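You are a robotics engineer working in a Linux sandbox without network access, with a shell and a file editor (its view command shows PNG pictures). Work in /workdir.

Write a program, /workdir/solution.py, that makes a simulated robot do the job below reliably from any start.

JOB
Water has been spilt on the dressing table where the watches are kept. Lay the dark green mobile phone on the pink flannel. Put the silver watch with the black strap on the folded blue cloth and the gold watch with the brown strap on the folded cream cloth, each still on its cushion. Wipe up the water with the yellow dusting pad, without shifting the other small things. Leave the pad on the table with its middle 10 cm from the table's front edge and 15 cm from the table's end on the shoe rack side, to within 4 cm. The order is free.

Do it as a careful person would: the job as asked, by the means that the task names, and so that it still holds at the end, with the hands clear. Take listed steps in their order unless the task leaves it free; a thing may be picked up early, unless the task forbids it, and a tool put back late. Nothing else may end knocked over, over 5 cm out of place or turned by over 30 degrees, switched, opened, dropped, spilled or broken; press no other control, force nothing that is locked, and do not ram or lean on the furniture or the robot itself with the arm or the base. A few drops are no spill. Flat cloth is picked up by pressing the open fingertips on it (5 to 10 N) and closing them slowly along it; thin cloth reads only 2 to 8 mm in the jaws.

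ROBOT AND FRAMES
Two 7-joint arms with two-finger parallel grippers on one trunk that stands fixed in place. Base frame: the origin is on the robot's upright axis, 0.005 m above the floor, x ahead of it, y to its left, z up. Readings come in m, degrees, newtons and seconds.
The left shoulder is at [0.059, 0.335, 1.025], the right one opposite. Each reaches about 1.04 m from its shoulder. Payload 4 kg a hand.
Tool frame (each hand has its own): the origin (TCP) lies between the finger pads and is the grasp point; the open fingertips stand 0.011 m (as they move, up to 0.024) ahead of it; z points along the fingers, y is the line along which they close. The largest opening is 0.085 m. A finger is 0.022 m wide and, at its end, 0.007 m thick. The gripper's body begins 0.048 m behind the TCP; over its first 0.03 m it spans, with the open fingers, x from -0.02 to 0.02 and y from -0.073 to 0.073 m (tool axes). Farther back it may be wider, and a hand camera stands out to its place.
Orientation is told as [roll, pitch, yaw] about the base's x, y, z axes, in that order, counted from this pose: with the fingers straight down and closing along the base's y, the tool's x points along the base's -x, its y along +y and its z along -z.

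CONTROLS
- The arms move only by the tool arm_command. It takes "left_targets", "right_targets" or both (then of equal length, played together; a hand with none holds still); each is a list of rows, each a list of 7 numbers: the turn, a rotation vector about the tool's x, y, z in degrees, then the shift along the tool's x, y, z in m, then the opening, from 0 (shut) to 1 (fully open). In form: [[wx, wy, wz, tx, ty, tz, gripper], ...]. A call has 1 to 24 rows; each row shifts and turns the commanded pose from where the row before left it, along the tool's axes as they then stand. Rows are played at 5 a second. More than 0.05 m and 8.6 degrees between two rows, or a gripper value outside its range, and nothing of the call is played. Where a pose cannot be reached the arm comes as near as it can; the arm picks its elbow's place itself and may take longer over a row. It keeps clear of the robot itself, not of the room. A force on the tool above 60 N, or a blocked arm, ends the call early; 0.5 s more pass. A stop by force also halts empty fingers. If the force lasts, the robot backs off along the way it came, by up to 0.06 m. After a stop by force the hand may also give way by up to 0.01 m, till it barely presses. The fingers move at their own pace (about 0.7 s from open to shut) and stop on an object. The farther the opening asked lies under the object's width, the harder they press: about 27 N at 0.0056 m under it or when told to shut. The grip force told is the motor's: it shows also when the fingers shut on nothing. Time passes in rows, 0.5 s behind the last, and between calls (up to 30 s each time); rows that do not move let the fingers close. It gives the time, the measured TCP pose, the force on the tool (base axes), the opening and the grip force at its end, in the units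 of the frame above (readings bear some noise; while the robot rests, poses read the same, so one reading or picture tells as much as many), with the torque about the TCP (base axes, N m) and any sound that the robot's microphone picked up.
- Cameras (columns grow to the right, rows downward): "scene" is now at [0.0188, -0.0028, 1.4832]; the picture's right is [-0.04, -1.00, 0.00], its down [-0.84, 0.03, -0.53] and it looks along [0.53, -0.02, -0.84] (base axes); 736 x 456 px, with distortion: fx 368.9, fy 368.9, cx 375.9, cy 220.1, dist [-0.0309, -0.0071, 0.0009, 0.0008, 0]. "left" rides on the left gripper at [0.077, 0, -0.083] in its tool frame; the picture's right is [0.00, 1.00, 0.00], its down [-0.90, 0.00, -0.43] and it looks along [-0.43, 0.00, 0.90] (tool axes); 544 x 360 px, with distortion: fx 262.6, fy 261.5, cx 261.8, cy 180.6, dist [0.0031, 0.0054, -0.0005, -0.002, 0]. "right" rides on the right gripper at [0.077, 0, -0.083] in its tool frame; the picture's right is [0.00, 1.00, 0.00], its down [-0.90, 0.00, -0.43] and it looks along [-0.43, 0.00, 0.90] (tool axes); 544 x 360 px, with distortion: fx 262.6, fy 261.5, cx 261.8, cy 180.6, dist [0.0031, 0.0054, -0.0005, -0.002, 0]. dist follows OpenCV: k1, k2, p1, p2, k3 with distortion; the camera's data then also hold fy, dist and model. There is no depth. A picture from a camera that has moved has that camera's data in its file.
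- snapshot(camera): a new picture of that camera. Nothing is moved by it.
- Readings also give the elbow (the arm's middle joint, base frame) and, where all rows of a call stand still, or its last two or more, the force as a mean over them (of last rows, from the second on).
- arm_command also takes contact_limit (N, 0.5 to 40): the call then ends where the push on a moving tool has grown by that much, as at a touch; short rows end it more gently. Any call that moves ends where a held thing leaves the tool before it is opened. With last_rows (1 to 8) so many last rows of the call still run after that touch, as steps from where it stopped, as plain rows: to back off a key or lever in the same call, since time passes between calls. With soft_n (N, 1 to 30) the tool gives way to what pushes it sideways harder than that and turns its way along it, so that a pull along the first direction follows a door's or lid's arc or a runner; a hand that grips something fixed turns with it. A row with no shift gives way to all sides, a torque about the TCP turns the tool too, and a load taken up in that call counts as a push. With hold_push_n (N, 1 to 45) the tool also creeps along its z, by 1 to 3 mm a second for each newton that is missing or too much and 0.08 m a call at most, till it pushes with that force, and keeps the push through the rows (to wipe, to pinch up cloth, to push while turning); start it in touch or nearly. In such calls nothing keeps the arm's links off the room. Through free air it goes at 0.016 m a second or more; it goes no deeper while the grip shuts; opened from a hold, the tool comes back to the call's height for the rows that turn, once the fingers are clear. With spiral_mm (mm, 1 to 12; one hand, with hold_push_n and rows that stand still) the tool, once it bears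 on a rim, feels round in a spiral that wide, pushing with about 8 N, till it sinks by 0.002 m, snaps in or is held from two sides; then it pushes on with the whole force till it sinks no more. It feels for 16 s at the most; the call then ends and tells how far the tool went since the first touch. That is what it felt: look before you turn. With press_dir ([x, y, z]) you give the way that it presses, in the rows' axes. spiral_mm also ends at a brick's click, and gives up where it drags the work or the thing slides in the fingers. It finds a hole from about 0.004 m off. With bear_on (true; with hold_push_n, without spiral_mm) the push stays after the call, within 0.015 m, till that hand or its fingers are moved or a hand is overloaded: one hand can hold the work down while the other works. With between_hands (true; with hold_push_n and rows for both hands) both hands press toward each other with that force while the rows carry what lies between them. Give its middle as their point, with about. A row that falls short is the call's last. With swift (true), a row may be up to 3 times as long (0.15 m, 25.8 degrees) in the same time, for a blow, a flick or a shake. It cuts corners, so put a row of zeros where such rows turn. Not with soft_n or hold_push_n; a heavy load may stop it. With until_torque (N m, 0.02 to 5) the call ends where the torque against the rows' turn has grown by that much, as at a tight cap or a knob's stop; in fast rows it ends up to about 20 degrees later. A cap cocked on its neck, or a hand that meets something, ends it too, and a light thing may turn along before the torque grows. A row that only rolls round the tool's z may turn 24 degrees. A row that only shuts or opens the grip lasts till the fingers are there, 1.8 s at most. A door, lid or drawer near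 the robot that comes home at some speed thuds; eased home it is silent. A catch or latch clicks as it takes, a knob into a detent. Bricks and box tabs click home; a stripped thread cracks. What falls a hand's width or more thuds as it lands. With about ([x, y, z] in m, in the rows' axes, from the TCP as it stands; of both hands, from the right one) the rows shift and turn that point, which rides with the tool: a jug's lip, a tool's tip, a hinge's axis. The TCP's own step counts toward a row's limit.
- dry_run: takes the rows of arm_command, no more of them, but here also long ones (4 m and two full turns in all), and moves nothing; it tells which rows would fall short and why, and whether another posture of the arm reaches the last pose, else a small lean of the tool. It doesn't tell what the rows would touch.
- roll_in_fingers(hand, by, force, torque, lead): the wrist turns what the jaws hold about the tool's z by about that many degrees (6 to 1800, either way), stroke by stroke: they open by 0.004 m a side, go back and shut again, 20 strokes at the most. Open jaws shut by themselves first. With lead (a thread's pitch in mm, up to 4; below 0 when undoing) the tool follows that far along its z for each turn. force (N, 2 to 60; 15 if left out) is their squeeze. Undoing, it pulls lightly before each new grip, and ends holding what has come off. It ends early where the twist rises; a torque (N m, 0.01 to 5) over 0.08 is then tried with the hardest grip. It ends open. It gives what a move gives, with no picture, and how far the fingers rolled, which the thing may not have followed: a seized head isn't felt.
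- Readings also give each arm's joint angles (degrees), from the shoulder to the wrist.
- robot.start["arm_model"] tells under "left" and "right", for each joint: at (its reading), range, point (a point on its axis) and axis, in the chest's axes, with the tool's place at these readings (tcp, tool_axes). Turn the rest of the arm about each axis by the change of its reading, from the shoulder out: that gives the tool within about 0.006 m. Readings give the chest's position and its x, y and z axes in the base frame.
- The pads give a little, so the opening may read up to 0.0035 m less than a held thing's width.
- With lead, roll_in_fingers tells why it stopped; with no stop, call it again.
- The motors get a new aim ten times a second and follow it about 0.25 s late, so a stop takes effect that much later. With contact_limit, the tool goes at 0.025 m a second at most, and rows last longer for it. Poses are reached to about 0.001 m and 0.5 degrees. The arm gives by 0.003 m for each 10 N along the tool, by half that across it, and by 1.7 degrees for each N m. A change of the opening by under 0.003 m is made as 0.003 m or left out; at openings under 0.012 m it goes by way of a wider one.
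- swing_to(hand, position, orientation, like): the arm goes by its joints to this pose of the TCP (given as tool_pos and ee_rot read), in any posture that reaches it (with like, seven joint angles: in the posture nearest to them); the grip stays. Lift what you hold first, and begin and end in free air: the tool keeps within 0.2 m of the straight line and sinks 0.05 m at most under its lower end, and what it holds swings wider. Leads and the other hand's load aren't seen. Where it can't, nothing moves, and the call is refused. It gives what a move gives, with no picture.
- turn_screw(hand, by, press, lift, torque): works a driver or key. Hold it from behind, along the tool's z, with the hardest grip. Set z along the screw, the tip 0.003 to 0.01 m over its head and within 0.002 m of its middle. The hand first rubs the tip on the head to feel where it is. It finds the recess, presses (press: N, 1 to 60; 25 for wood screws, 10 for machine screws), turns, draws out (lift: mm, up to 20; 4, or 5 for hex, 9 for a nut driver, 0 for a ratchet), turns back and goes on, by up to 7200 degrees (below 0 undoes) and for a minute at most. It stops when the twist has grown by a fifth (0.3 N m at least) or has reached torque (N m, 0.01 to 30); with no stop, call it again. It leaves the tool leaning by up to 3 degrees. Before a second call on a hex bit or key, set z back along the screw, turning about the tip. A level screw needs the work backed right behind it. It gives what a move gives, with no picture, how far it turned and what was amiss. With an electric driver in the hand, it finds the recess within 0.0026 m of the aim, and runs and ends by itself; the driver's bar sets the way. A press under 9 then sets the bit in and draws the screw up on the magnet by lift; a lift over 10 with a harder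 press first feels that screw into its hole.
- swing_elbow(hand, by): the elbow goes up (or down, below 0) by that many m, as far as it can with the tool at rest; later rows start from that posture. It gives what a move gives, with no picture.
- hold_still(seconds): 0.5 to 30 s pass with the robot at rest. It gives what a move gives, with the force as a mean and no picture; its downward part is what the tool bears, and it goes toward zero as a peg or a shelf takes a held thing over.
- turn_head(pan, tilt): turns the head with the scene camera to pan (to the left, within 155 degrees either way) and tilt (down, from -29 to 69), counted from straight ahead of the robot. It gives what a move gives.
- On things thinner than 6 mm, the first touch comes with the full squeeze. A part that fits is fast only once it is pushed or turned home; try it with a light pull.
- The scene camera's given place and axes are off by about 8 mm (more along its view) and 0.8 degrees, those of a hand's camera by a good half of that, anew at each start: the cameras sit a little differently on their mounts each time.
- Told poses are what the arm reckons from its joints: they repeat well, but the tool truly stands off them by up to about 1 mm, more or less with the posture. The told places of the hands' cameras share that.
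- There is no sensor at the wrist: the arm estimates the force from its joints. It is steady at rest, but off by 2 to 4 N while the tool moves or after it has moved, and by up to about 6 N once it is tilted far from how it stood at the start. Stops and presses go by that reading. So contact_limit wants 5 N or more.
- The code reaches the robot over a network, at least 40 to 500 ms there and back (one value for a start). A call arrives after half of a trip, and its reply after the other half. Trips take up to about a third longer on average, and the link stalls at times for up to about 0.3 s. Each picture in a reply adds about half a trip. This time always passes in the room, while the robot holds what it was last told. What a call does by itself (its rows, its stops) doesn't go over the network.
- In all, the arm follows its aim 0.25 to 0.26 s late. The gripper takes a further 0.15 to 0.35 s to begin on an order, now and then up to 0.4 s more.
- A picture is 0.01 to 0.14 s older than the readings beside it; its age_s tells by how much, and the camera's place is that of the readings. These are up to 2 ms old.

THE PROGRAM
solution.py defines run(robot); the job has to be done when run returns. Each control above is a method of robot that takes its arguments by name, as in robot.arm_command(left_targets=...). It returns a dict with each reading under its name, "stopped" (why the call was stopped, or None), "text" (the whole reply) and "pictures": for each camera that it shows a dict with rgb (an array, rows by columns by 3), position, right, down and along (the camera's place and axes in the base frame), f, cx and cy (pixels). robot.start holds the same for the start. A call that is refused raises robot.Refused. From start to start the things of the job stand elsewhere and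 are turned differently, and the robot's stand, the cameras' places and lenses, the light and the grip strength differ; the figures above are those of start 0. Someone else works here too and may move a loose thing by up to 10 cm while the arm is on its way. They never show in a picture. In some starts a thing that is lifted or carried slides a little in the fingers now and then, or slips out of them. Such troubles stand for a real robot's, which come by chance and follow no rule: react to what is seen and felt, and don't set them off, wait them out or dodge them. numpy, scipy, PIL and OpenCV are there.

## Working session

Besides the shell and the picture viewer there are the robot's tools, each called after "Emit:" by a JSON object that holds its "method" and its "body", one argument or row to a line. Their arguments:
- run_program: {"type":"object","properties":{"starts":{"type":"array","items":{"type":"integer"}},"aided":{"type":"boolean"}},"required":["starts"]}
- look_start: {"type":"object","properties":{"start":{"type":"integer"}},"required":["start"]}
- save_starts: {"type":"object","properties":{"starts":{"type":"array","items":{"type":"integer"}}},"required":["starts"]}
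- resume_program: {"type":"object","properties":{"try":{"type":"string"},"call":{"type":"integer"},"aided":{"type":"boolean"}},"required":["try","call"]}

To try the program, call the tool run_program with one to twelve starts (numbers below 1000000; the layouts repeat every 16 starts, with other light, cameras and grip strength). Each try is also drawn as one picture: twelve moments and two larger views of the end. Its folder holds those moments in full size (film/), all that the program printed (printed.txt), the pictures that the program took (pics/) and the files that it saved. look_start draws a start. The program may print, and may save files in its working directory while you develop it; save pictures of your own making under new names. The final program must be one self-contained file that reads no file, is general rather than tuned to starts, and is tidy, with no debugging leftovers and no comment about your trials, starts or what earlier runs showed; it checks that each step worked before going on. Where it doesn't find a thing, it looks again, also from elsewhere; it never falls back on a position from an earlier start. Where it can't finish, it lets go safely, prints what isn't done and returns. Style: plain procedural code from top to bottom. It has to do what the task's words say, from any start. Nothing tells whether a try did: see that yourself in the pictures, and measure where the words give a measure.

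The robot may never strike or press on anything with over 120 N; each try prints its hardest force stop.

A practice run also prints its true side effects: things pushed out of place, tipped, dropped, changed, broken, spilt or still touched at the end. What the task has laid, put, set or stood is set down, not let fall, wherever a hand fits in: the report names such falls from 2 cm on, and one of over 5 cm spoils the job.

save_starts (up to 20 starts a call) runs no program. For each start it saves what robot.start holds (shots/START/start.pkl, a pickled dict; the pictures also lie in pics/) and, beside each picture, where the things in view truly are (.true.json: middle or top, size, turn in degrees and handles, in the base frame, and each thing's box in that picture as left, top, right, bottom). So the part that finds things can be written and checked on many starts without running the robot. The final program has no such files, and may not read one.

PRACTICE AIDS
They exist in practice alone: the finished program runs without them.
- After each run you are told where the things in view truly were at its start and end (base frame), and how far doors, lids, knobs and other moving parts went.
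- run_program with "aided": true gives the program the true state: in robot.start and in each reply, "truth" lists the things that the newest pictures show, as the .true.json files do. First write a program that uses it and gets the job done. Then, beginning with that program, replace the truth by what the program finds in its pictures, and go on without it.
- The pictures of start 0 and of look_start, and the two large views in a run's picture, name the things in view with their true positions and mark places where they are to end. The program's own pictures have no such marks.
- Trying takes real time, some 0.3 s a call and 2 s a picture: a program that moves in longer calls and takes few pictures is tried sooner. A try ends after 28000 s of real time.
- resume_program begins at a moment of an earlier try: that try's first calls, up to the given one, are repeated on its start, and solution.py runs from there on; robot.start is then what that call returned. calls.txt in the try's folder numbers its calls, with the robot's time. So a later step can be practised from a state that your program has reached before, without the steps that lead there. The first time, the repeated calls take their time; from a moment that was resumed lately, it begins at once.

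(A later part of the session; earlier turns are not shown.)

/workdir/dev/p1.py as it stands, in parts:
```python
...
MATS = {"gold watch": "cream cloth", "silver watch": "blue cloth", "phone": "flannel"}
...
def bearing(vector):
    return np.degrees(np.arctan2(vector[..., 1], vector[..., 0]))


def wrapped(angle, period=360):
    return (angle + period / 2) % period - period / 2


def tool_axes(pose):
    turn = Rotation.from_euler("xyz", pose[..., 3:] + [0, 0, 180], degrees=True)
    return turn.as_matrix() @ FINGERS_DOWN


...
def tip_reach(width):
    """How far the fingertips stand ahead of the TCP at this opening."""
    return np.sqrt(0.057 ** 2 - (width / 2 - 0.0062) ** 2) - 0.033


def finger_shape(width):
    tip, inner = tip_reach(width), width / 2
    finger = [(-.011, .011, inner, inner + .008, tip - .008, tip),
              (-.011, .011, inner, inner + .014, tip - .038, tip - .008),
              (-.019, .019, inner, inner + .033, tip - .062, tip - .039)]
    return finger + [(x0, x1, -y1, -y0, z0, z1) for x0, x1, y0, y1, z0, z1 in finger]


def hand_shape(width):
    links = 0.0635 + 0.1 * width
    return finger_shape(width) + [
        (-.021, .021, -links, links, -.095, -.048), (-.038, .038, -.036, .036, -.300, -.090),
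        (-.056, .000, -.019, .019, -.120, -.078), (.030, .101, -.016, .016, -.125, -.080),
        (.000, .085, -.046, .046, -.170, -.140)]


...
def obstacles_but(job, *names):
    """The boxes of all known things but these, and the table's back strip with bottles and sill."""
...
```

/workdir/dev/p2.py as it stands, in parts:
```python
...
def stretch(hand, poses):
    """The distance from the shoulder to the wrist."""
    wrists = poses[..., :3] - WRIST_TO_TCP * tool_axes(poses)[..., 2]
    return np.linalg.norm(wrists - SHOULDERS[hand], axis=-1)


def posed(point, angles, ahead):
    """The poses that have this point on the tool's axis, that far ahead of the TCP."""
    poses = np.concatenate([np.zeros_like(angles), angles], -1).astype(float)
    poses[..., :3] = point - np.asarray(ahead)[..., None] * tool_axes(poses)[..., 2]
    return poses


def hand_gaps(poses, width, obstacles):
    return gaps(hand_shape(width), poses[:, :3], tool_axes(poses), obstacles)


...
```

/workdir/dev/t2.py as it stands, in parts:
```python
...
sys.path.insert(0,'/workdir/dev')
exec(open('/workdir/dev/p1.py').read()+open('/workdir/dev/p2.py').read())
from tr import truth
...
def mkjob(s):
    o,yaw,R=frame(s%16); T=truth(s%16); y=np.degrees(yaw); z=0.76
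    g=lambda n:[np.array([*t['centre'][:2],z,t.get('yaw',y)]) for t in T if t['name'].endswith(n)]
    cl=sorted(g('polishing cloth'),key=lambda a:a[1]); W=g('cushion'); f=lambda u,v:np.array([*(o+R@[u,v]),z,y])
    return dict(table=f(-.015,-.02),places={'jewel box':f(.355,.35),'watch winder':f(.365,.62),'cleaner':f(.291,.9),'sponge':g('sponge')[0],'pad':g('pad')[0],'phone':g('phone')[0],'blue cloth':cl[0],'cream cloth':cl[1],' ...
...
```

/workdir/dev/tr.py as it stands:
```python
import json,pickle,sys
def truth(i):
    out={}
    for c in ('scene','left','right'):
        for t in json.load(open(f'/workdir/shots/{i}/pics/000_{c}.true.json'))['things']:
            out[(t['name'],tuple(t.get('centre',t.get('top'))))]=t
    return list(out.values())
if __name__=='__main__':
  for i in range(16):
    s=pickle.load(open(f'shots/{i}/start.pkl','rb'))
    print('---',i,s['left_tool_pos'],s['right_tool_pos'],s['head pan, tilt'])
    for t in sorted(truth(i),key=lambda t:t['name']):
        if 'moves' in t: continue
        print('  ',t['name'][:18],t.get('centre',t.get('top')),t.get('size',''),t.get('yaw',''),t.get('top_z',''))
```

```bash
cd /workdir && python3 - <<'E'
s=open('dev/p1.py').read()
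s=s.replace('''              (-.019, .019, inner, inner + .033, tip - .062, tip - .039)]''','''              (-.020, .020, inner, inner + .015, tip - .062, tip - .037),
              (-.015, .015, inner, inner + .032, tip - .062, tip - .041)]''')
s=s.replace('''        (-.021, .021, -links, links, -.095, -.048), (-.038''','''        (-.015, .015, -links, links, -.095, -.048), (-.022, .022, -.044, .044, -.095, -.044),
        (-.038''')
open('dev/p1.py','w').write(s)
E
cat > dev/t3.py <<'E'
from t2 import *
for s,n in ((14,'gold watch'),(9,'silver watch'),(2,'gold watch'),(8,'silver watch'),(0,'silver watch')):
  job=mkjob(s); place=job['places'][n]; ob=obstacles_but(job,n,'phone','gold watch','silver watch','pad','sponge',*MATS.values())
  for hand in ('left','right'):
    A=np.array(list(itertools.product(range(-40,41,4),range(-30,81,4),range(-136,137,4))),float)
    for nm,width,op,h,depth in (('cush',0.048,0.066,0.020,0.006),('case',0.036,0.05,0.0345,0.003)):
        P=posed(place[:3]+[0,0,h],A,np.full(len(A),tip_reach(width)-depth))
        P=P[stretch(hand,P)<0.725]
        if not len(P): continue
        Y=tool_axes(P)[:,:,1]; skew=abs(wrapped(bearing(Y)-place[3],90)); slope=abs(np.degrees(np.arcsin(Y[:,2])))
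        g=np.concatenate([hand_gaps(P[k:k+2000],op,ob) for k in range(0,len(P),2000)])
        out=[]
        for sk,sl in (((10,6),(10,15),(10,25),(25,6),(25,15),(45,6),(45,15)) if nm=='cush' else ((45,3),(45,10))):
            m=np.where((skew<=sk)&(slope<=sl),g,-1); i=m.argmax()
            out.append(f'{sk}/{sl}: {m[i]*1000:.0f} {P[i,3:].astype(int).tolist()}' if m[i]>-0.003 else f'{sk}/{sl}: -')
        print(s,hand[0],nm,'  '.join(out))
E
cd dev && python3 t3.py
```

```text
14 l cush 10/6: -  10/15: 5 [-16, -26, -136]  10/25: 11 [-28, -26, -124]  25/6: -1 [4, 30, 16]  25/15: 5 [-16, -26, -136]  45/6: -1 [4, 30, 16]  45/15: 5 [-16, -26, -136]
14 l case 45/3: 4 [-4, 46, 0]  45/10: 4 [-4, 46, 0]
14 r cush 10/6: -  10/15: -  10/25: -3 [32, 46, 52]  25/6: -  25/15: -  45/6: -  45/15: -
14 r case 45/3: 2 [4, 54, 12]  45/10: 2 [4, 54, 12]
9 l cush 10/6: -1 [-4, 26, -56]  10/15: 15 [-16, 22, -72]  10/25: 25 [-20, 14, -76]  25/6: -1 [-4, 26, -56]  25/15: 15 [-16, 22, -72]  45/6: 2 [-4, 26, -32]  45/15: 15 [-16, 22, -72]
9 l case 45/3: 8 [0, 34, -20]  45/10: 11 [-8, 26, -64]
9 r cush 10/6: -  10/15: -  10/25: 22 [-24, 18, -68]  25/6: -  25/15: 10 [16, -26, 132]  45/6: -2 [-4, 30, -24]  45/15: 10 [-16, 22, -44]
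9 r case 45/3: 8 [0, 34, -20]  45/10: 11 [-12, 38, -36]
2 l cush 10/6: -  10/15: -0 [-16, 22, -96]  10/25: 21 [24, -2, 88]  25/6: -2 [-4, 26, -76]  25/15: 13 [-12, 18, -80]  45/6: 2 [-4, 22, -68]  45/15: 13 [-12, 18, -80]
2 l case 45/3: 6 [4, 78, 16]  45/10: 15 [-8, 18, -68]
2 r cush 10/6: -1 [4, 18, 76]  10/15: 15 [-12, -6, -104]  10/25: 21 [24, -2, 88]  25/6: 6 [-4, -14, -116]  25/15: 15 [-12, -6, -104]  45/6: 6 [-4, -14, -116]  45/15: 15 [-12, -6, -104]
2 r case 45/3: 6 [4, 78, 16]  45/10: 22 [8, 14, 80]
8 l cush 10/6: 1 [-4, 18, 0]  10/15: 11 [-12, 6, -80]  10/25: 25 [-16, -10, -92]  25/6: 2 [4, 18, 28]  25/15: 18 [-12, -14, -108]  45/6: 4 [-4, -18, -136]  45/15: 20 [12, 6, 64]
8 l case 45/3: 9 [0, 18, 24]  45/10: 18 [-8, 14, -72]
8 r cush 10/6: -3 [-4, 66, -4]  10/15: -2 [-28, 66, -28]  10/25: -2 [-28, 66, -28]  25/6: -3 [-4, 66, -4]  25/15: -2 [-28, 66, -28]  45/6: -3 [-4, 66, -4]  45/15: -2 [20, 42, 44]
8 r case 45/3: 7 [4, 42, 40]  45/10: 10 [12, 42, 48]
0 l cush 10/6: -2 [-4, 26, -16]  10/15: 16 [-12, 6, -92]  10/25: 22 [-24, 2, -92]  25/6: 4 [4, -18, 104]  25/15: 23 [-12, 6, -80]  45/6: 10 [4, -14, 116]  45/15: 23 [-12, 6, -80]
0 l case 45/3: 11 [0, 18, -60]  45/10: 26 [8, -14, 104]
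0 r cush 10/6: -2 [-4, 26, -16]  10/15: 7 [-12, -14, -104]  10/25: 22 [-24, 2, -92]  25/6: 2 [-4, 78, 4]  25/15: 10 [-12, -14, -108]  45/6: 2 [-4, 78, 4]  45/15: 10 [-12, -14, -108]
0 r case 45/3: 7 [-12, 78, -4]  45/10: 10 [-12, 34, -44]
```

```bash
cd /workdir && ls dev && wc -l dev/p1.py dev/p2.py && cat dev/p1.py
```

```text
base.py
cal.py
cal2.py
col.py
d16.pkl
d17.pkl
d18.pkl
d24.pkl
d25.pkl
d30.pkl
geo.py
kin.py
m.png
m0.png
m1.png
m2.png
m2.py
m3.png
mont.py
ov.py
p1.py
p2.py
sheet.py
t1.py
t2.py
t3.py
tf.py
tr.py
  430 dev/p1.py
  132 dev/p2.py
  562 total
"""Moves a phone and two watches to safety and wipes up the water on the dressing table.

A thing's place is [x, y, z of its foot, yaw]. A hand's pose is [x, y, z, roll, lean, heading]:
with all angles zero the fingers point down and the hand's camera is on the side away from the
robot; a positive lean points the fingers toward the heading and raises the camera.
Shapes are lists of boxes (x0, x1, y0, y1, z0, z1) in their owner's frame. Metres and degrees.
"""
import itertools

import cv2
import numpy as np
from scipy import ndimage, optimize
from scipy.sparse.csgraph import dijkstra
from scipy.spatial.transform import Rotation

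WATCH = [(-.023, .023, -.026, .026, 0, .030), (-.017, .017, -.017, .017, .030, .039)]
CLOTH = [(-.071, .071, -.081, .081, 0, .012)]
SHAPES = {
    "jewel box": [(-.065, .065, -.095, .095, 0, .093)],
    "watch winder": [(-.085, .085, -.065, .065, 0, .043), (.073, .085, -.065, .065, 0, .125),
                     (-.037, .045, -.035, .035, .040, .112)],
    "cleaner": [(-.102, .102, -.098, .098, 0, .095)],
    "sponge": [(-.019, .019, -.021, .021, 0, .036)],
    "pad": [(-.030, .030, -.045, .045, 0, .030)],
    "phone": [(-.034, .034, -.070, .070, 0, .009)],
    "blue cloth": CLOTH,
    "cream cloth": CLOTH,
    "flannel": [(-.084, .084, -.084, .084, 0, .006)],
    "gold watch": WATCH,
    "silver watch": WATCH,
}
# Cranks, clasps, switches and handles: kept clear of, but not of their owner's colour.
FITTINGS = {
    "jewel box": [(-.120, -.065, -.077, -.040, .027, .046), (-.077, -.065, -.016, .016, .070, .092)],
    "watch winder": [(-.072, -.052, -.022, .022, .040, .056)],
    "cleaner": [(-.082, -.035, -.072, .022, .090, .110)],
}
WATCHES = ("gold watch", "silver watch")
MATS = {"gold watch": "cream cloth", "silver watch": "blue cloth", "phone": "flannel"}
PAD_SPOT = (0.10, 0.15)           # from the table's front edge and from its shoe rack end
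WORK_DEPTH, WORK_LENGTH = 0.465, 1.25
USUAL_TABLE_HEIGHT = 0.76         # only to aim the first looks; the top is then felt for

OPEN = 0.085
FINGERS_DOWN = np.diag([-1.0, 1.0, -1.0])
CAMERA_ON_HAND = np.array([0.077, 0.0, -0.083])
CAMERA_LEAN = 25.5                # at this lean the hand's camera looks straight down
SHOULDERS = {"left": np.array([0.059, 0.335, 1.025]), "right": np.array([0.059, -0.335, 1.025])}
PARKED = {"left": np.array([0.45, 0.48, 1.08, 0, 25, 0]),
          "right": np.array([0.45, -0.48, 1.08, 0, 25, 0])}
WRIST_TO_TCP, WRIST_REACH = 0.3095, 0.722
SAFE_HEIGHT = 0.16                # a TCP this far over the table clears all that stands on it


# ---------------------------------------------------------------- geometry

def unit(angle):
    return np.stack([np.cos(np.radians(angle)), np.sin(np.radians(angle))], -1)


def bearing(vector):
    return np.degrees(np.arctan2(vector[..., 1], vector[..., 0]))


def wrapped(angle, period=360):
    return (angle + period / 2) % period - period / 2


def tool_axes(pose):
    turn = Rotation.from_euler("xyz", pose[..., 3:] + [0, 0, 180], degrees=True)
    return turn.as_matrix() @ FINGERS_DOWN


def upright_axes(yaw):
    return Rotation.from_rotvec(np.multiply.outer(yaw, [0, 0, 1.0]), degrees=True).as_matrix()


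def raised(pose, height):
    return pose + [0, 0, height, 0, 0, 0]


def from_table(job, depth, length):
    """Base x, y of the point that far from the table's front edge and from its shoe rack end."""
    table = job["table"]
    return table[:2] + np.stack([depth, length], -1) @ upright_axes(table[3])[:2, :2].T


def to_table(job, points):
    table = job["table"]
    return (points[..., :2] - table[:2]) @ upright_axes(table[3])[:2, :2]


def on_table(job, points, margin=0.0):
    local = to_table(job, points)
    return ((local > margin) & (local < [WORK_DEPTH, WORK_LENGTH])).all(-1)


def height_of(name):
    return max(box[5] for box in SHAPES[name])


def tip_reach(width):
    """How far the fingertips stand ahead of the TCP at this opening."""
    return np.sqrt(0.057 ** 2 - (width / 2 - 0.0062) ** 2) - 0.033


def finger_shape(width):
    tip, inner = tip_reach(width), width / 2
    finger = [(-.011, .011, inner, inner + .008, tip - .008, tip),
              (-.011, .011, inner, inner + .014, tip - .038, tip - .008),
              (-.020, .020, inner, inner + .015, tip - .062, tip - .037),
              (-.015, .015, inner, inner + .032, tip - .062, tip - .041)]
    return finger + [(x0, x1, -y1, -y0, z0, z1) for x0, x1, y0, y1, z0, z1 in finger]


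def hand_shape(width):
    links = 0.0635 + 0.1 * width
    return finger_shape(width) + [
        (-.015, .015, -links, links, -.095, -.048), (-.022, .022, -.044, .044, -.095, -.044),
        (-.038, .038, -.036, .036, -.300, -.090),
        (-.056, .000, -.019, .019, -.120, -.078), (.030, .101, -.016, .016, -.125, -.080),
        (.000, .085, -.046, .046, -.170, -.140)]


def gaps(shape, origins, axes, obstacles):
    """For each pose of a shape, its least distance to the obstacles, a list of (box, place)."""
    own = np.reshape(shape, (-1, 3, 2))
    boxes = np.reshape([box for box, _ in obstacles], (-1, 3, 2))
    places = np.array([place for _, place in obstacles])
    theirs = upright_axes(places[:, 3]).transpose(0, 2, 1)
    centres = places[:, :3] + np.einsum("mi,mij->mj", boxes.mean(2), theirs)
    mine, theirs = np.broadcast_arrays(axes.transpose(0, 2, 1)[:, None], theirs[None])
    crossed = np.cross(mine[:, :, :, None], theirs[:, :, None]).reshape(*mine.shape[:2], 9, 3)
    normals = np.concatenate([mine, theirs, crossed + 1e-9], 2)
    normals /= np.linalg.norm(normals, axis=3, keepdims=True)
    in_mine, in_theirs = normals @ mine.swapaxes(2, 3), normals @ theirs.swapaxes(2, 3)
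    apart = abs(normals @ (origins[:, None] - centres)[..., None] + in_mine @ own.mean(2).T)
    apart -= abs(in_mine) @ np.ptp(own, axis=2).T / 2
    apart -= abs(in_theirs) @ np.ptp(boxes, axis=2)[..., None] / 2
    return apart.max(2).min((1, 2))


def obstacles_but(job, *names):
    """The boxes of all known things but these, and the table's back strip with bottles and sill."""
    found = [((WORK_DEPTH + 0.005, 0.7, -0.3, 2.2, 0, 0.6), job["table"])]
    for name, place in job["places"].items():
        if name not in names:
            found += [(box, place) for box in SHAPES[name] + FITTINGS.get(name, [])]
    return found


def depth_inside(job, name, point):
    """How far inside a thing's footprint a point lies; below zero outside it."""
    place, box = job["places"][name], SHAPES[name][0]
    local = (point[:2] - place[:2]) @ upright_axes(place[3])[:2, :2]
    return min(box[1] - abs(local[0]), box[3] - abs(local[1]))


def mats_under(job, point):
    return [mat for mat in MATS.values()
            if mat in job["places"] and depth_inside(job, mat, point) > 0]


def level_at(job, point):
    return job["table"][2] + max(map(height_of, mats_under(job, point)), default=0.0)


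# ---------------------------------------------------------------- pictures

def project(view, points):
    offset = points - view["position"]
    depth = np.maximum(offset @ view["along"], 0.01)
    x = np.clip(offset @ view["right"] / depth, -1.4, 1.4)
    y = np.clip(offset @ view["down"] / depth, -1.4, 1.4)
    k1, k2, p1, p2, k3 = view["dist"]
    r2 = x * x + y * y
    scale = 1 + r2 * (k1 + r2 * (k2 + r2 * k3))
    column = view["f"] * (x * scale + 2 * p1 * x * y + p2 * (r2 + 2 * x * x)) + view["cx"]
    row = view["fy"] * (y * scale + 2 * p2 * x * y + p1 * (r2 + 2 * y * y)) + view["cy"]
    return np.stack([column, row], -1)


def sample(image, pixels):
    return ndimage.map_coordinates(image, [pixels[..., 1], pixels[..., 0]], np.float32, order=1)


def outline(view, shape, origin, axes, grow=0.0):
    """The part of the picture that a shape covers, from 0 to 1."""
    mask = np.zeros(view["rgb"].shape[:2], np.uint8)
    for box in np.reshape(shape, (-1, 3, 2)) + [-grow, grow]:
        corners = project(view, np.array(list(itertools.product(*box))) @ axes.T + origin)
        hull = cv2.convexHull(np.round(corners * 16).astype(np.int32))
        cv2.fillConvexPoly(mask, hull, 255, cv2.LINE_AA, 4)
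    return mask.astype(np.float32) / 255


def uncovered(job, view, names, grow=0.003):
    """The part of the picture that neither the fingers nor these things cover."""
    mask = view["clear"].copy()
    for name, place in job["places"].items():
        if name in names:
            shape = SHAPES[name] + FITTINGS.get(name, [])
            mask *= 1 - outline(view, shape, place[:3], upright_axes(place[3]), grow)
    return mask


def level_grid(centre, half_sizes, z, cell, yaw=0.0):
    along, across = (np.arange(-half, half, cell) for half in half_sizes)
    local = np.stack(np.meshgrid(along, across, [0.0], indexing="ij"), -1)[:, :, 0]
    return local @ upright_axes(yaw).T + [centre[0], centre[1], z]


def table_grid(job, height, cell):
    middle = from_table(job, WORK_DEPTH / 2, WORK_LENGTH / 2)
    half_sizes = (WORK_DEPTH / 2 + 0.07, WORK_LENGTH / 2 + 0.04)
    return level_grid(middle, half_sizes, job["table"][2] + height, cell, job["table"][3])


def ramp(values, low, high):
    return np.clip((values - low) / (high - low), 0, 1)


def add_colours(job, view):
    """Adds redness and blueness against the table's white, and brightness against its level."""
    rgb = cv2.GaussianBlur(view["rgb"].astype(np.float32), (0, 0), 0.8) + 4
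    red, blue = np.log(rgb[..., 0] / rgb[..., 1]), np.log(rgb[..., 2] / rgb[..., 1])
    grid = table_grid(job, 0, 0.006)
    pixels = project(view, grid[on_table(job, grid)])
    pixels = pixels[sample(view["clear"], pixels) > 0.9]
    reds, blues, lights = (sample(image, pixels) for image in (red, blue, rgb.max(2)))
    plain = (abs(reds) < 0.17) & (abs(blues) < 0.17)
    level = np.percentile(lights[plain], 60) if plain.any() else rgb.mean()
    plain &= (lights > 0.8 * level) & (lights < 250)
    if view["camera"] not in job["whites"] and plain.any():
        job["whites"][view["camera"]] = np.median(reds[plain]), np.median(blues[plain])
    white = job["whites"].get(view["camera"], (0, 0))
    view.update(red=red - white[0], blue=blue - white[1], light=rgb.max(2) / level)


def likeness(job, view, name):
    """How much each pixel has the colour of the named thing, from 0 to 1."""
    red, blue, light = view["red"], view["blue"], view["light"]
    if name == "phone":
        size = int(0.085 * view["f"] / (view["position"][2] - job["table"][2]))
        around = ndimage.grey_closing(np.maximum(light, 0.6 * (1 - view["clear"])), size)
        signs = [(light / around, .62, .42), (light, .6, .5), (red, .25, .17), (blue, .35, .25)]
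    else:
        signs = {
            "jewel box": [(red, -.2, -.35), (blue, .22, .15)],
            "watch winder": [(red, .16, .26), (blue, -.08, -.16), (light, .8, .6)],
            "cleaner": [(blue, .05, .11), (blue, .43, .35), (blue + .45 * red, 0, .04)],
            "sponge": [(red, .15, .27), (blue, -.05, -.13), (blue + red, -.1, 0), (light, .5, .65)],
            "pad": [(blue, -.3, -.5), (red, .22, .15)],
            "blue cloth": [(blue, .32, .42)],
            "cream cloth": [(red + blue, -.015, -.06), (red, -.06, -.02), (blue, -.35, -.25)],
            "flannel": [(red + blue, .04, .1), (red, .06, .12), (blue, -.18, -.12)],
        }[name]
    return np.min([ramp(*sign) for sign in signs], 0)


def polish(loss, guess, steps):
    simplex = np.vstack([np.zeros(len(steps)), np.eye(len(steps))])
    options = {"initial_simplex": simplex, "xatol": 0.03, "fatol": np.inf, "maxfev": 250}
    fit = optimize.minimize(lambda move: loss(guess + move * steps), simplex[0],
                            method="Nelder-Mead", options=options)
    return guess + fit.x * steps


def camera_offset(view):
    """Where a hand's camera truly sits, from the edges of its own finger pads; and how sure."""
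    tip, axes = tip_reach(view["width"]), tool_axes(view["pose"])
    points, ahead = [], []
    for side in (1, -1):
        face, back = side * view["width"] / 2, side * (view["width"] / 2 + 0.0013)
        for start, end in np.array([[(.011, back, tip - .030), (.011, back, tip - .003)],
                                    [(.007, face, tip), (-.007, face, tip)],
                                    [(-.011, face, tip - .004), (-.011, face, tip - .025)]]):
            points += list(np.linspace(start, end, 6))
            ahead += list(np.linspace(start, end, 6) + side * 0.01 * (end - start))
    points, ahead = np.array([points, ahead]) @ axes.T + view["pose"][:3]
    outward = unit(bearing(project(view, ahead) - project(view, points)) + 90)
    grey = cv2.GaussianBlur(np.sqrt(view["rgb"].max(2).astype(np.float32)), (0, 0), 0.8)

    def contrast(offset, reach):
        pixels = project(view, points - (offset @ axes.T)[..., None, :])
        step = sample(grey, pixels + reach * outward) - sample(grey, pixels - reach * outward)
        return np.tanh(step / 4).mean(-1)

    offsets = np.mgrid[-.02:.02:.0012, -.015:.015:.001, -.022:.022:.0014].reshape(3, -1).T
    scores = contrast(offsets, 2)
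    best = polish(lambda offset: -contrast(offset, 1), offsets[scores.argmax()], np.full(3, 0.0005))
    return best, scores.max()


def find_table(job, views, reach, turn):
    """Refits the table's front edge and shoe rack end within this reach and turn of the estimate."""
    table = job["table"]
    shifts = np.arange(-reach, reach, 0.001)

    def edge(start, along, inward, length):
        line = start + np.linspace(0.02, length, 80)[:, None] * along
        points = line + shifts[:, None, None] * inward
        total = np.zeros(len(shifts))
        for view in views:
            inside, outside = (project(view, np.insert(points + side * inward, 2, table[2], -1))
                               for side in (0.004, -0.004))
            step = np.log((sample(view["light"], inside) + .1) / (sample(view["light"], outside) + .1))
            seen = sample(view["clear"], inside) * sample(view["clear"], outside)
            total += (np.tanh(2 * step) * seen).sum(1)
        total = ndimage.gaussian_filter1d(total, 2)
        return total.max(), start + shifts[total.argmax()] * inward

    middle = from_table(job, 0.0, 0.55)
    yaws = table[3] + np.linspace(-turn, turn, 41)
    fronts = [edge(middle - 0.55 * unit(yaw + 90), unit(yaw + 90), unit(yaw), 1.1) for yaw in yaws]
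    best = np.argmax([strength for strength, _ in fronts])
    strength, corner = edge(fronts[best][1], unit(yaws[best]), unit(yaws[best] + 90), 0.35)
    if min(strength, fronts[best][0]) < 8:
        return False
    job["table"] = np.array([*corner, table[2], yaws[best]])
    return True


def find_thing(job, views, name):
    """The place where the thing's outline best covers its colour in these views, or None."""
    taller = [other for other in job["places"] if other != name and
              (height_of(other) > height_of(name) or MATS.get(other) == name)]
    if name == "phone":
        taller = [other for other in taller if other not in MATS.values()]
    seen = [uncovered(job, view, [] if name in FITTINGS else taller) for view in views]
    evidence = [(2 * likeness(job, view, name) - 1) * mask for view, mask in zip(views, seen)]

    cell, box = 0.004, SHAPES[name][0]
    grid = table_grid(job, 0.8 * box[5], cell)
    plan = sum(sample(e, project(view, grid)) for e, view in zip(evidence, views))
    patch = np.mgrid[-40:41, -40:41].transpose(1, 2, 0) * cell
    yaws = [0] if name in FITTINGS or name == "sponge" else range(-90, 90, 10)
    scores = []
    for yaw in yaws:
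        inside = (abs(patch @ unit(yaw)) < box[1]) & (abs(patch @ unit(yaw + 90)) < box[3])
        scores.append(cv2.filter2D(plan, -1, inside / inside.sum(), borderType=cv2.BORDER_CONSTANT))
    scores = np.where(on_table(job, grid, -0.01), scores, -np.inf)
    turn, row, column = np.unravel_index(scores.argmax(), scores.shape)
    guess = np.array([*grid[row, column, :2], job["table"][3] + yaws[turn]])
    foot = job["table"][2] if name in MATS.values() else level_at(job, guess)

    def covered(spot, images):
        axes = upright_axes(spot[2])
        return sum(np.vdot(outline(view, SHAPES[name], [spot[0], spot[1], foot], axes), image)
                   for view, image in zip(views, images))

    for step in (0.008, 0.002):
        steps = np.array([step, step, 0 if len(yaws) == 1 else 700 * step])
        guess = polish(lambda spot: -covered(spot, evidence), guess, steps)
    top = level_grid(guess, (box[1], box[3]), foot + box[5], cell, guess[2])
    visible = np.max([sample(s, project(view, top)) for s, view in zip(seen, views)], 0).mean()
    match = covered(guess, evidence) / (covered(guess, seen) + 1)
    job["dbg"] = (visible, match)  # DEV
    if visible < 0.35 or match < (-0.2 if name in FITTINGS or name == "sponge" else 0.35):
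        return None
    return np.array([guess[0], guess[1], foot, guess[2]])


def dial_scores(job, view, grid, cell):
    """How much each point of a level grid looks like the middle of a white dial with dark hands."""
    pixels = project(view, grid)
    shade = sample(cv2.GaussianBlur(np.log(view["rgb"][..., 2] + np.float32(8)), (0, 0), 0.6), pixels)
    seen = sample(uncovered(job, view, FITTINGS, -0.004), pixels)

    def ring(image, radius):
        size = image.shape[::-1]
        return np.array([cv2.warpAffine(image, np.array([[1, 0, dx], [0, 1, dy]]), size)
                         for dx, dy in unit(np.arange(0, 360, 20)) * radius / cell])

    face = ring(shade, 0.0125)
    white = np.median(face, 0)
    rim = np.minimum(ring(shade, 0.0168), ring(shade, 0.0185))
    score = np.tanh((face - rim) / 0.25).mean(0) - 3 * abs(face - white).mean(0)
    score -= 1.5 * abs(np.median(ring(shade, 0.007), 0) - white)
    score -= 0.5 * ramp(white - ndimage.minimum_filter(shade, 3), 0.15, 0.03)
    return ndimage.gaussian_filter(np.where(ring(seen, 0.015).mean(0) > 0.85, score, -1), 0.7)


def read_watch(job, view, spot):
    """The watch whose dial is near this spot: its score, how golden it is, and its place."""
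    foot = level_at(job, spot)
    top, eye = foot + height_of("gold watch"), view["position"]
    spot = eye + (spot - eye) * (top - eye[2]) / (spot[2] - eye[2])
    grid = level_grid(spot, (0.028, 0.028), top, 0.0005)
    scores = dial_scores(job, view, grid, 0.0005)
    middle = grid[scores > scores.max() - 0.05].mean(0)
    angles = np.arange(0, 360, 2)

    def circle(radius, drop):
        return project(view, middle + np.insert(radius * unit(angles), 2, -drop, -1))

    band = np.array([circle(0.0225, 0.013), circle(0.024, 0.017), circle(0.025, 0.021)])
    shade = np.log(sample(view["rgb"][..., 1], band) + 8).mean(0)
    shade = ndimage.gaussian_filter1d(shade, 4, mode="wrap")
    strap = (np.roll(shade, 13) + np.roll(shade, -13)) / 2 - shade
    facing = unit(angles) @ (eye - middle)[:2] / (eye[2] - top)
    strap *= ramp(facing, -0.35, -0.1) * ndimage.minimum_filter1d(
        sample(view["clear"], band[1]), 35, mode="wrap")
    along = angles[(strap[:90] + strap[90:]).argmax()]
    warmth = view["red"] - view["blue"]
    case = np.median(sample(warmth, circle(0.0165, 0.001)))
    end = max(along // 2, along // 2 + 90, key=lambda index: strap[index])
    golden = (case + np.median(sample(warmth, band[:, end]))) / 2
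    job["dbgc"] = (case, np.median(sample(warmth, band[:, end])), strap[end])  # DEV
    return scores.max(), golden, np.array([middle[0], middle[1], foot, along - 90.0])


def find_watches(job, views):
    """The places of the watches that these views show, by name."""
    grid = table_grid(job, height_of("gold watch") + 0.004, 0.0015)
    sightings = []
    for view in views:
        scores = dial_scores(job, view, grid, 0.0015)
        peaks = (scores == ndimage.maximum_filter(scores, 21)) & (scores > 0.2)
        for spot in grid[peaks & on_table(job, grid, -0.01)]:
            score, golden, place = read_watch(job, view, spot)
            slant = np.linalg.norm((view["position"] - spot)[:2]) / (view["position"] - spot)[2]
            job.setdefault("dbgw", []).append((score, golden, place, slant, job['dbgc']))  # DEV
            if score > 0.42:
                sightings.append((score - 0.5 * slant, WATCHES[int(golden < 0.21)], place))
    found = {}
    for _, name, place in sorted(sightings, key=lambda sighting: -sighting[0]):
        if all(np.linalg.norm((place - other)[:2]) > 0.03 for other in found.values()):
            found.setdefault(name, place)
    return found
```

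```bash
cd /workdir && cat dev/p2.py
```

```text
# ---------------------------------------------------------------- planning

def stretch(hand, poses):
    """The distance from the shoulder to the wrist."""
    wrists = poses[..., :3] - WRIST_TO_TCP * tool_axes(poses)[..., 2]
    return np.linalg.norm(wrists - SHOULDERS[hand], axis=-1)


def posed(point, angles, ahead):
    """The poses that have this point on the tool's axis, that far ahead of the TCP."""
    poses = np.concatenate([np.zeros_like(angles), angles], -1).astype(float)
    poses[..., :3] = point - np.asarray(ahead)[..., None] * tool_axes(poses)[..., 2]
    return poses


def hand_gaps(poses, width, obstacles):
    return gaps(hand_shape(width), poses[:, :3], tool_axes(poses), obstacles)


def crowding(gap):
    """The cost of coming this near to other things."""
    return np.where(gap < 0.003, np.inf, 12 * np.maximum(0, 1 - gap / 0.02) ** 2)


def grasp_options(job, name):
    """Ways to take a thing: hand angles, grip point, its lead on the TCP, openings and cost."""
    place = job["places"][name]
    if name in WATCHES:
        ways = itertools.product(range(4), range(-30, 31, 6), (0, -6, 6, -12, 12),
                                 range(0, 61, 5), (0.010, 0.004), (0.0,))
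    elif name == "phone":
        ways = itertools.product((0, 2), (0,), (0,), range(0, 41, 4), (0.0,), (0, -0.012, 0.012))
    else:
        ways = itertools.product((0, 2), (0,), (0,), (0, 10, 20, 30), (0.010,), (0.0,))
    for side, skew, roll, lean, depth, shift in ways:
        heading = wrapped(place[3] + 90 * (side + 1) + skew + roll * np.sin(np.radians(lean)))
        width = 2 * SHAPES[name][0][3 if side % 2 else 1]
        opening = min(OPEN, width + (0.024 if skew or roll else 0.02))
        dip = depth * np.cos(np.radians(lean)) + 0.011 * np.sin(np.radians(lean))
        height = dip + 0.001 if name == "phone" else 0.019
        if abs(heading) <= 135 and height - dip - width / 2 * np.radians(abs(roll)) > 0.0005:
            point = place[:3] + [*shift * unit(place[3] + 90), height]
            cost = ((skew / 15) ** 2 + (roll / 8) ** 2 + ((lean - 10 * (name != "pad")) / 30) ** 2
                    + (heading / 130) ** 2 + 0.5 * (side % 2) + (depth == 0.004) + 80 * abs(shift))
            yield (roll, lean, heading, *point, tip_reach(width) - depth, width, opening, cost)


def plan_release(job, hand, name, grasp, spot):
    """The cheapest pose in which the held thing stands with its middle on this spot, or None."""
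    headings = np.arange(-135.0, 136, 5)
    places = np.tile([spot[0], spot[1], level_at(job, spot), 0], (len(headings), 1))
    places[:, 3] = headings + grasp["twist"]
    poses = holding_poses(grasp, places)
    outward = bearing(spot[:2] - SHOULDERS[hand][:2])
    cost = crowding(carry_gaps(job, name, grasp, places, mats_under(job, spot)))
    cost += abs(headings - grasp["pose"][5]) / 200 + ((headings - outward) / 150) ** 2
    if name == "phone" and "flannel" in mats_under(job, spot):
        cost += abs(wrapped(places[:, 3] - job["places"]["flannel"][3], 90)) / 10
    cost[stretch(hand, raised(poses, 0.04)) > WRIST_REACH] = np.inf
    return places[cost.argmin()] if cost.min() < np.inf else None


def holding_poses(grasp, places):
    """The hand's poses when the thing that it holds is at these places."""
    poses = np.zeros(places.shape[:-1] + (6,)) + grasp["pose"]
    poses[..., :3] = places[..., :3] + upright_axes(places[..., 3]) @ grasp["offset"]
    poses[..., 5] = places[..., 3] - grasp["twist"]
    return poses


def carry_gaps(job, name, grasp, places, ignored=()):
    obstacles = obstacles_but(job, name, *ignored)
    return np.minimum(hand_gaps(holding_poses(grasp, places), grasp["opening"], obstacles),
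                      gaps(SHAPES[name], places[:, :3], upright_axes(places[:, 3]), obstacles))


def make_grasp(pose, place, width, opening):
    return {"pose": pose, "width": width, "opening": opening, "twist": place[3] - pose[5],
            "offset": (pose[:3] - place[:3]) @ upright_axes(place[3])}


def plan_grasps(job, hand, name):
    """The grasps that this hand reaches without touching anything else, best first."""
    place = job["places"][name]
    options = np.array(list(grasp_options(job, name)))
    poses = posed(options[:, 3:6], options[:, :3], options[:, 6])
    widths, openings, costs = options[:, 7:].T
    costs[stretch(hand, raised(poses, 0.04)) > WRIST_REACH] = np.inf
    obstacles = obstacles_but(job, name, *mats_under(job, place))
    for width, opening in set(zip(widths, openings)):
        chosen = (widths == width) & (openings == opening) & (costs < np.inf)
        if chosen.any():
            costs[chosen] += crowding(hand_gaps(poses[chosen], opening, obstacles))
    return [dict(make_grasp(poses[i], place, widths[i], openings[i]), cost=costs[i])
            for i in np.argsort(costs)[:60] if costs[i] < np.inf]


def plan_route(job, hand, name, grasp, start, goal):
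    """Places to carry the thing through: round the other things, low and over the table."""
    rng = np.random.default_rng(0)
    count, floor = 260, job["table"][2]
    low, high = np.minimum(start, goal), np.maximum(start, goal)
    nodes = rng.uniform(low - [.12, .08, 0, 15], high + [.12, .08, 0, 15], (count, 4))
    nodes[::3, 3], nodes[1::6, 3] = start[3], goal[3]
    nodes[:, 2] = floor + rng.choice([0.028, 0.028, 0.028, 0.04, 0.07], count)
    above = [[end[0], end[1], floor + lift, end[3]] for end in (start, goal) for lift in (.07, .14)]
    nodes = np.vstack([above, nodes])

    def strain(places):
        cost = 1 + crowding(carry_gaps(job, name, grasp, places) + 0.002)
        cost += 40 * np.maximum(0, places[:, 2] - floor - 0.03) + 5 * ~on_table(job, places, 0.04)
        return np.where(stretch(hand, holding_poses(grasp, places)) > WRIST_REACH + 0.004, np.inf, cost)

    nodes = np.vstack([start, goal, nodes[strain(nodes) < 9]])
    lengths = np.linalg.norm((nodes[:, None] - nodes) * [1, 1, 1, 0.0012], axis=2)
    weights, checked = lengths + 0.02, set()
    while True:
        distances, before = dijkstra(weights, indices=0, return_predecessors=True)
        if distances[1] == np.inf:
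            return None
        path = [1]
        while path[0] != 0:
            path.insert(0, before[path[0]])
        fresh = set(zip(path, path[1:])) - checked
        if not fresh:
            return nodes[path]
        for a, b in fresh:
            steps = np.linspace(nodes[a], nodes[b], int(lengths[a, b] / 0.012) + 2)
            weights[a, b] = weights[b, a] = lengths[a, b] * strain(steps).mean() + 0.02
            checked |= {(a, b), (b, a)}
```

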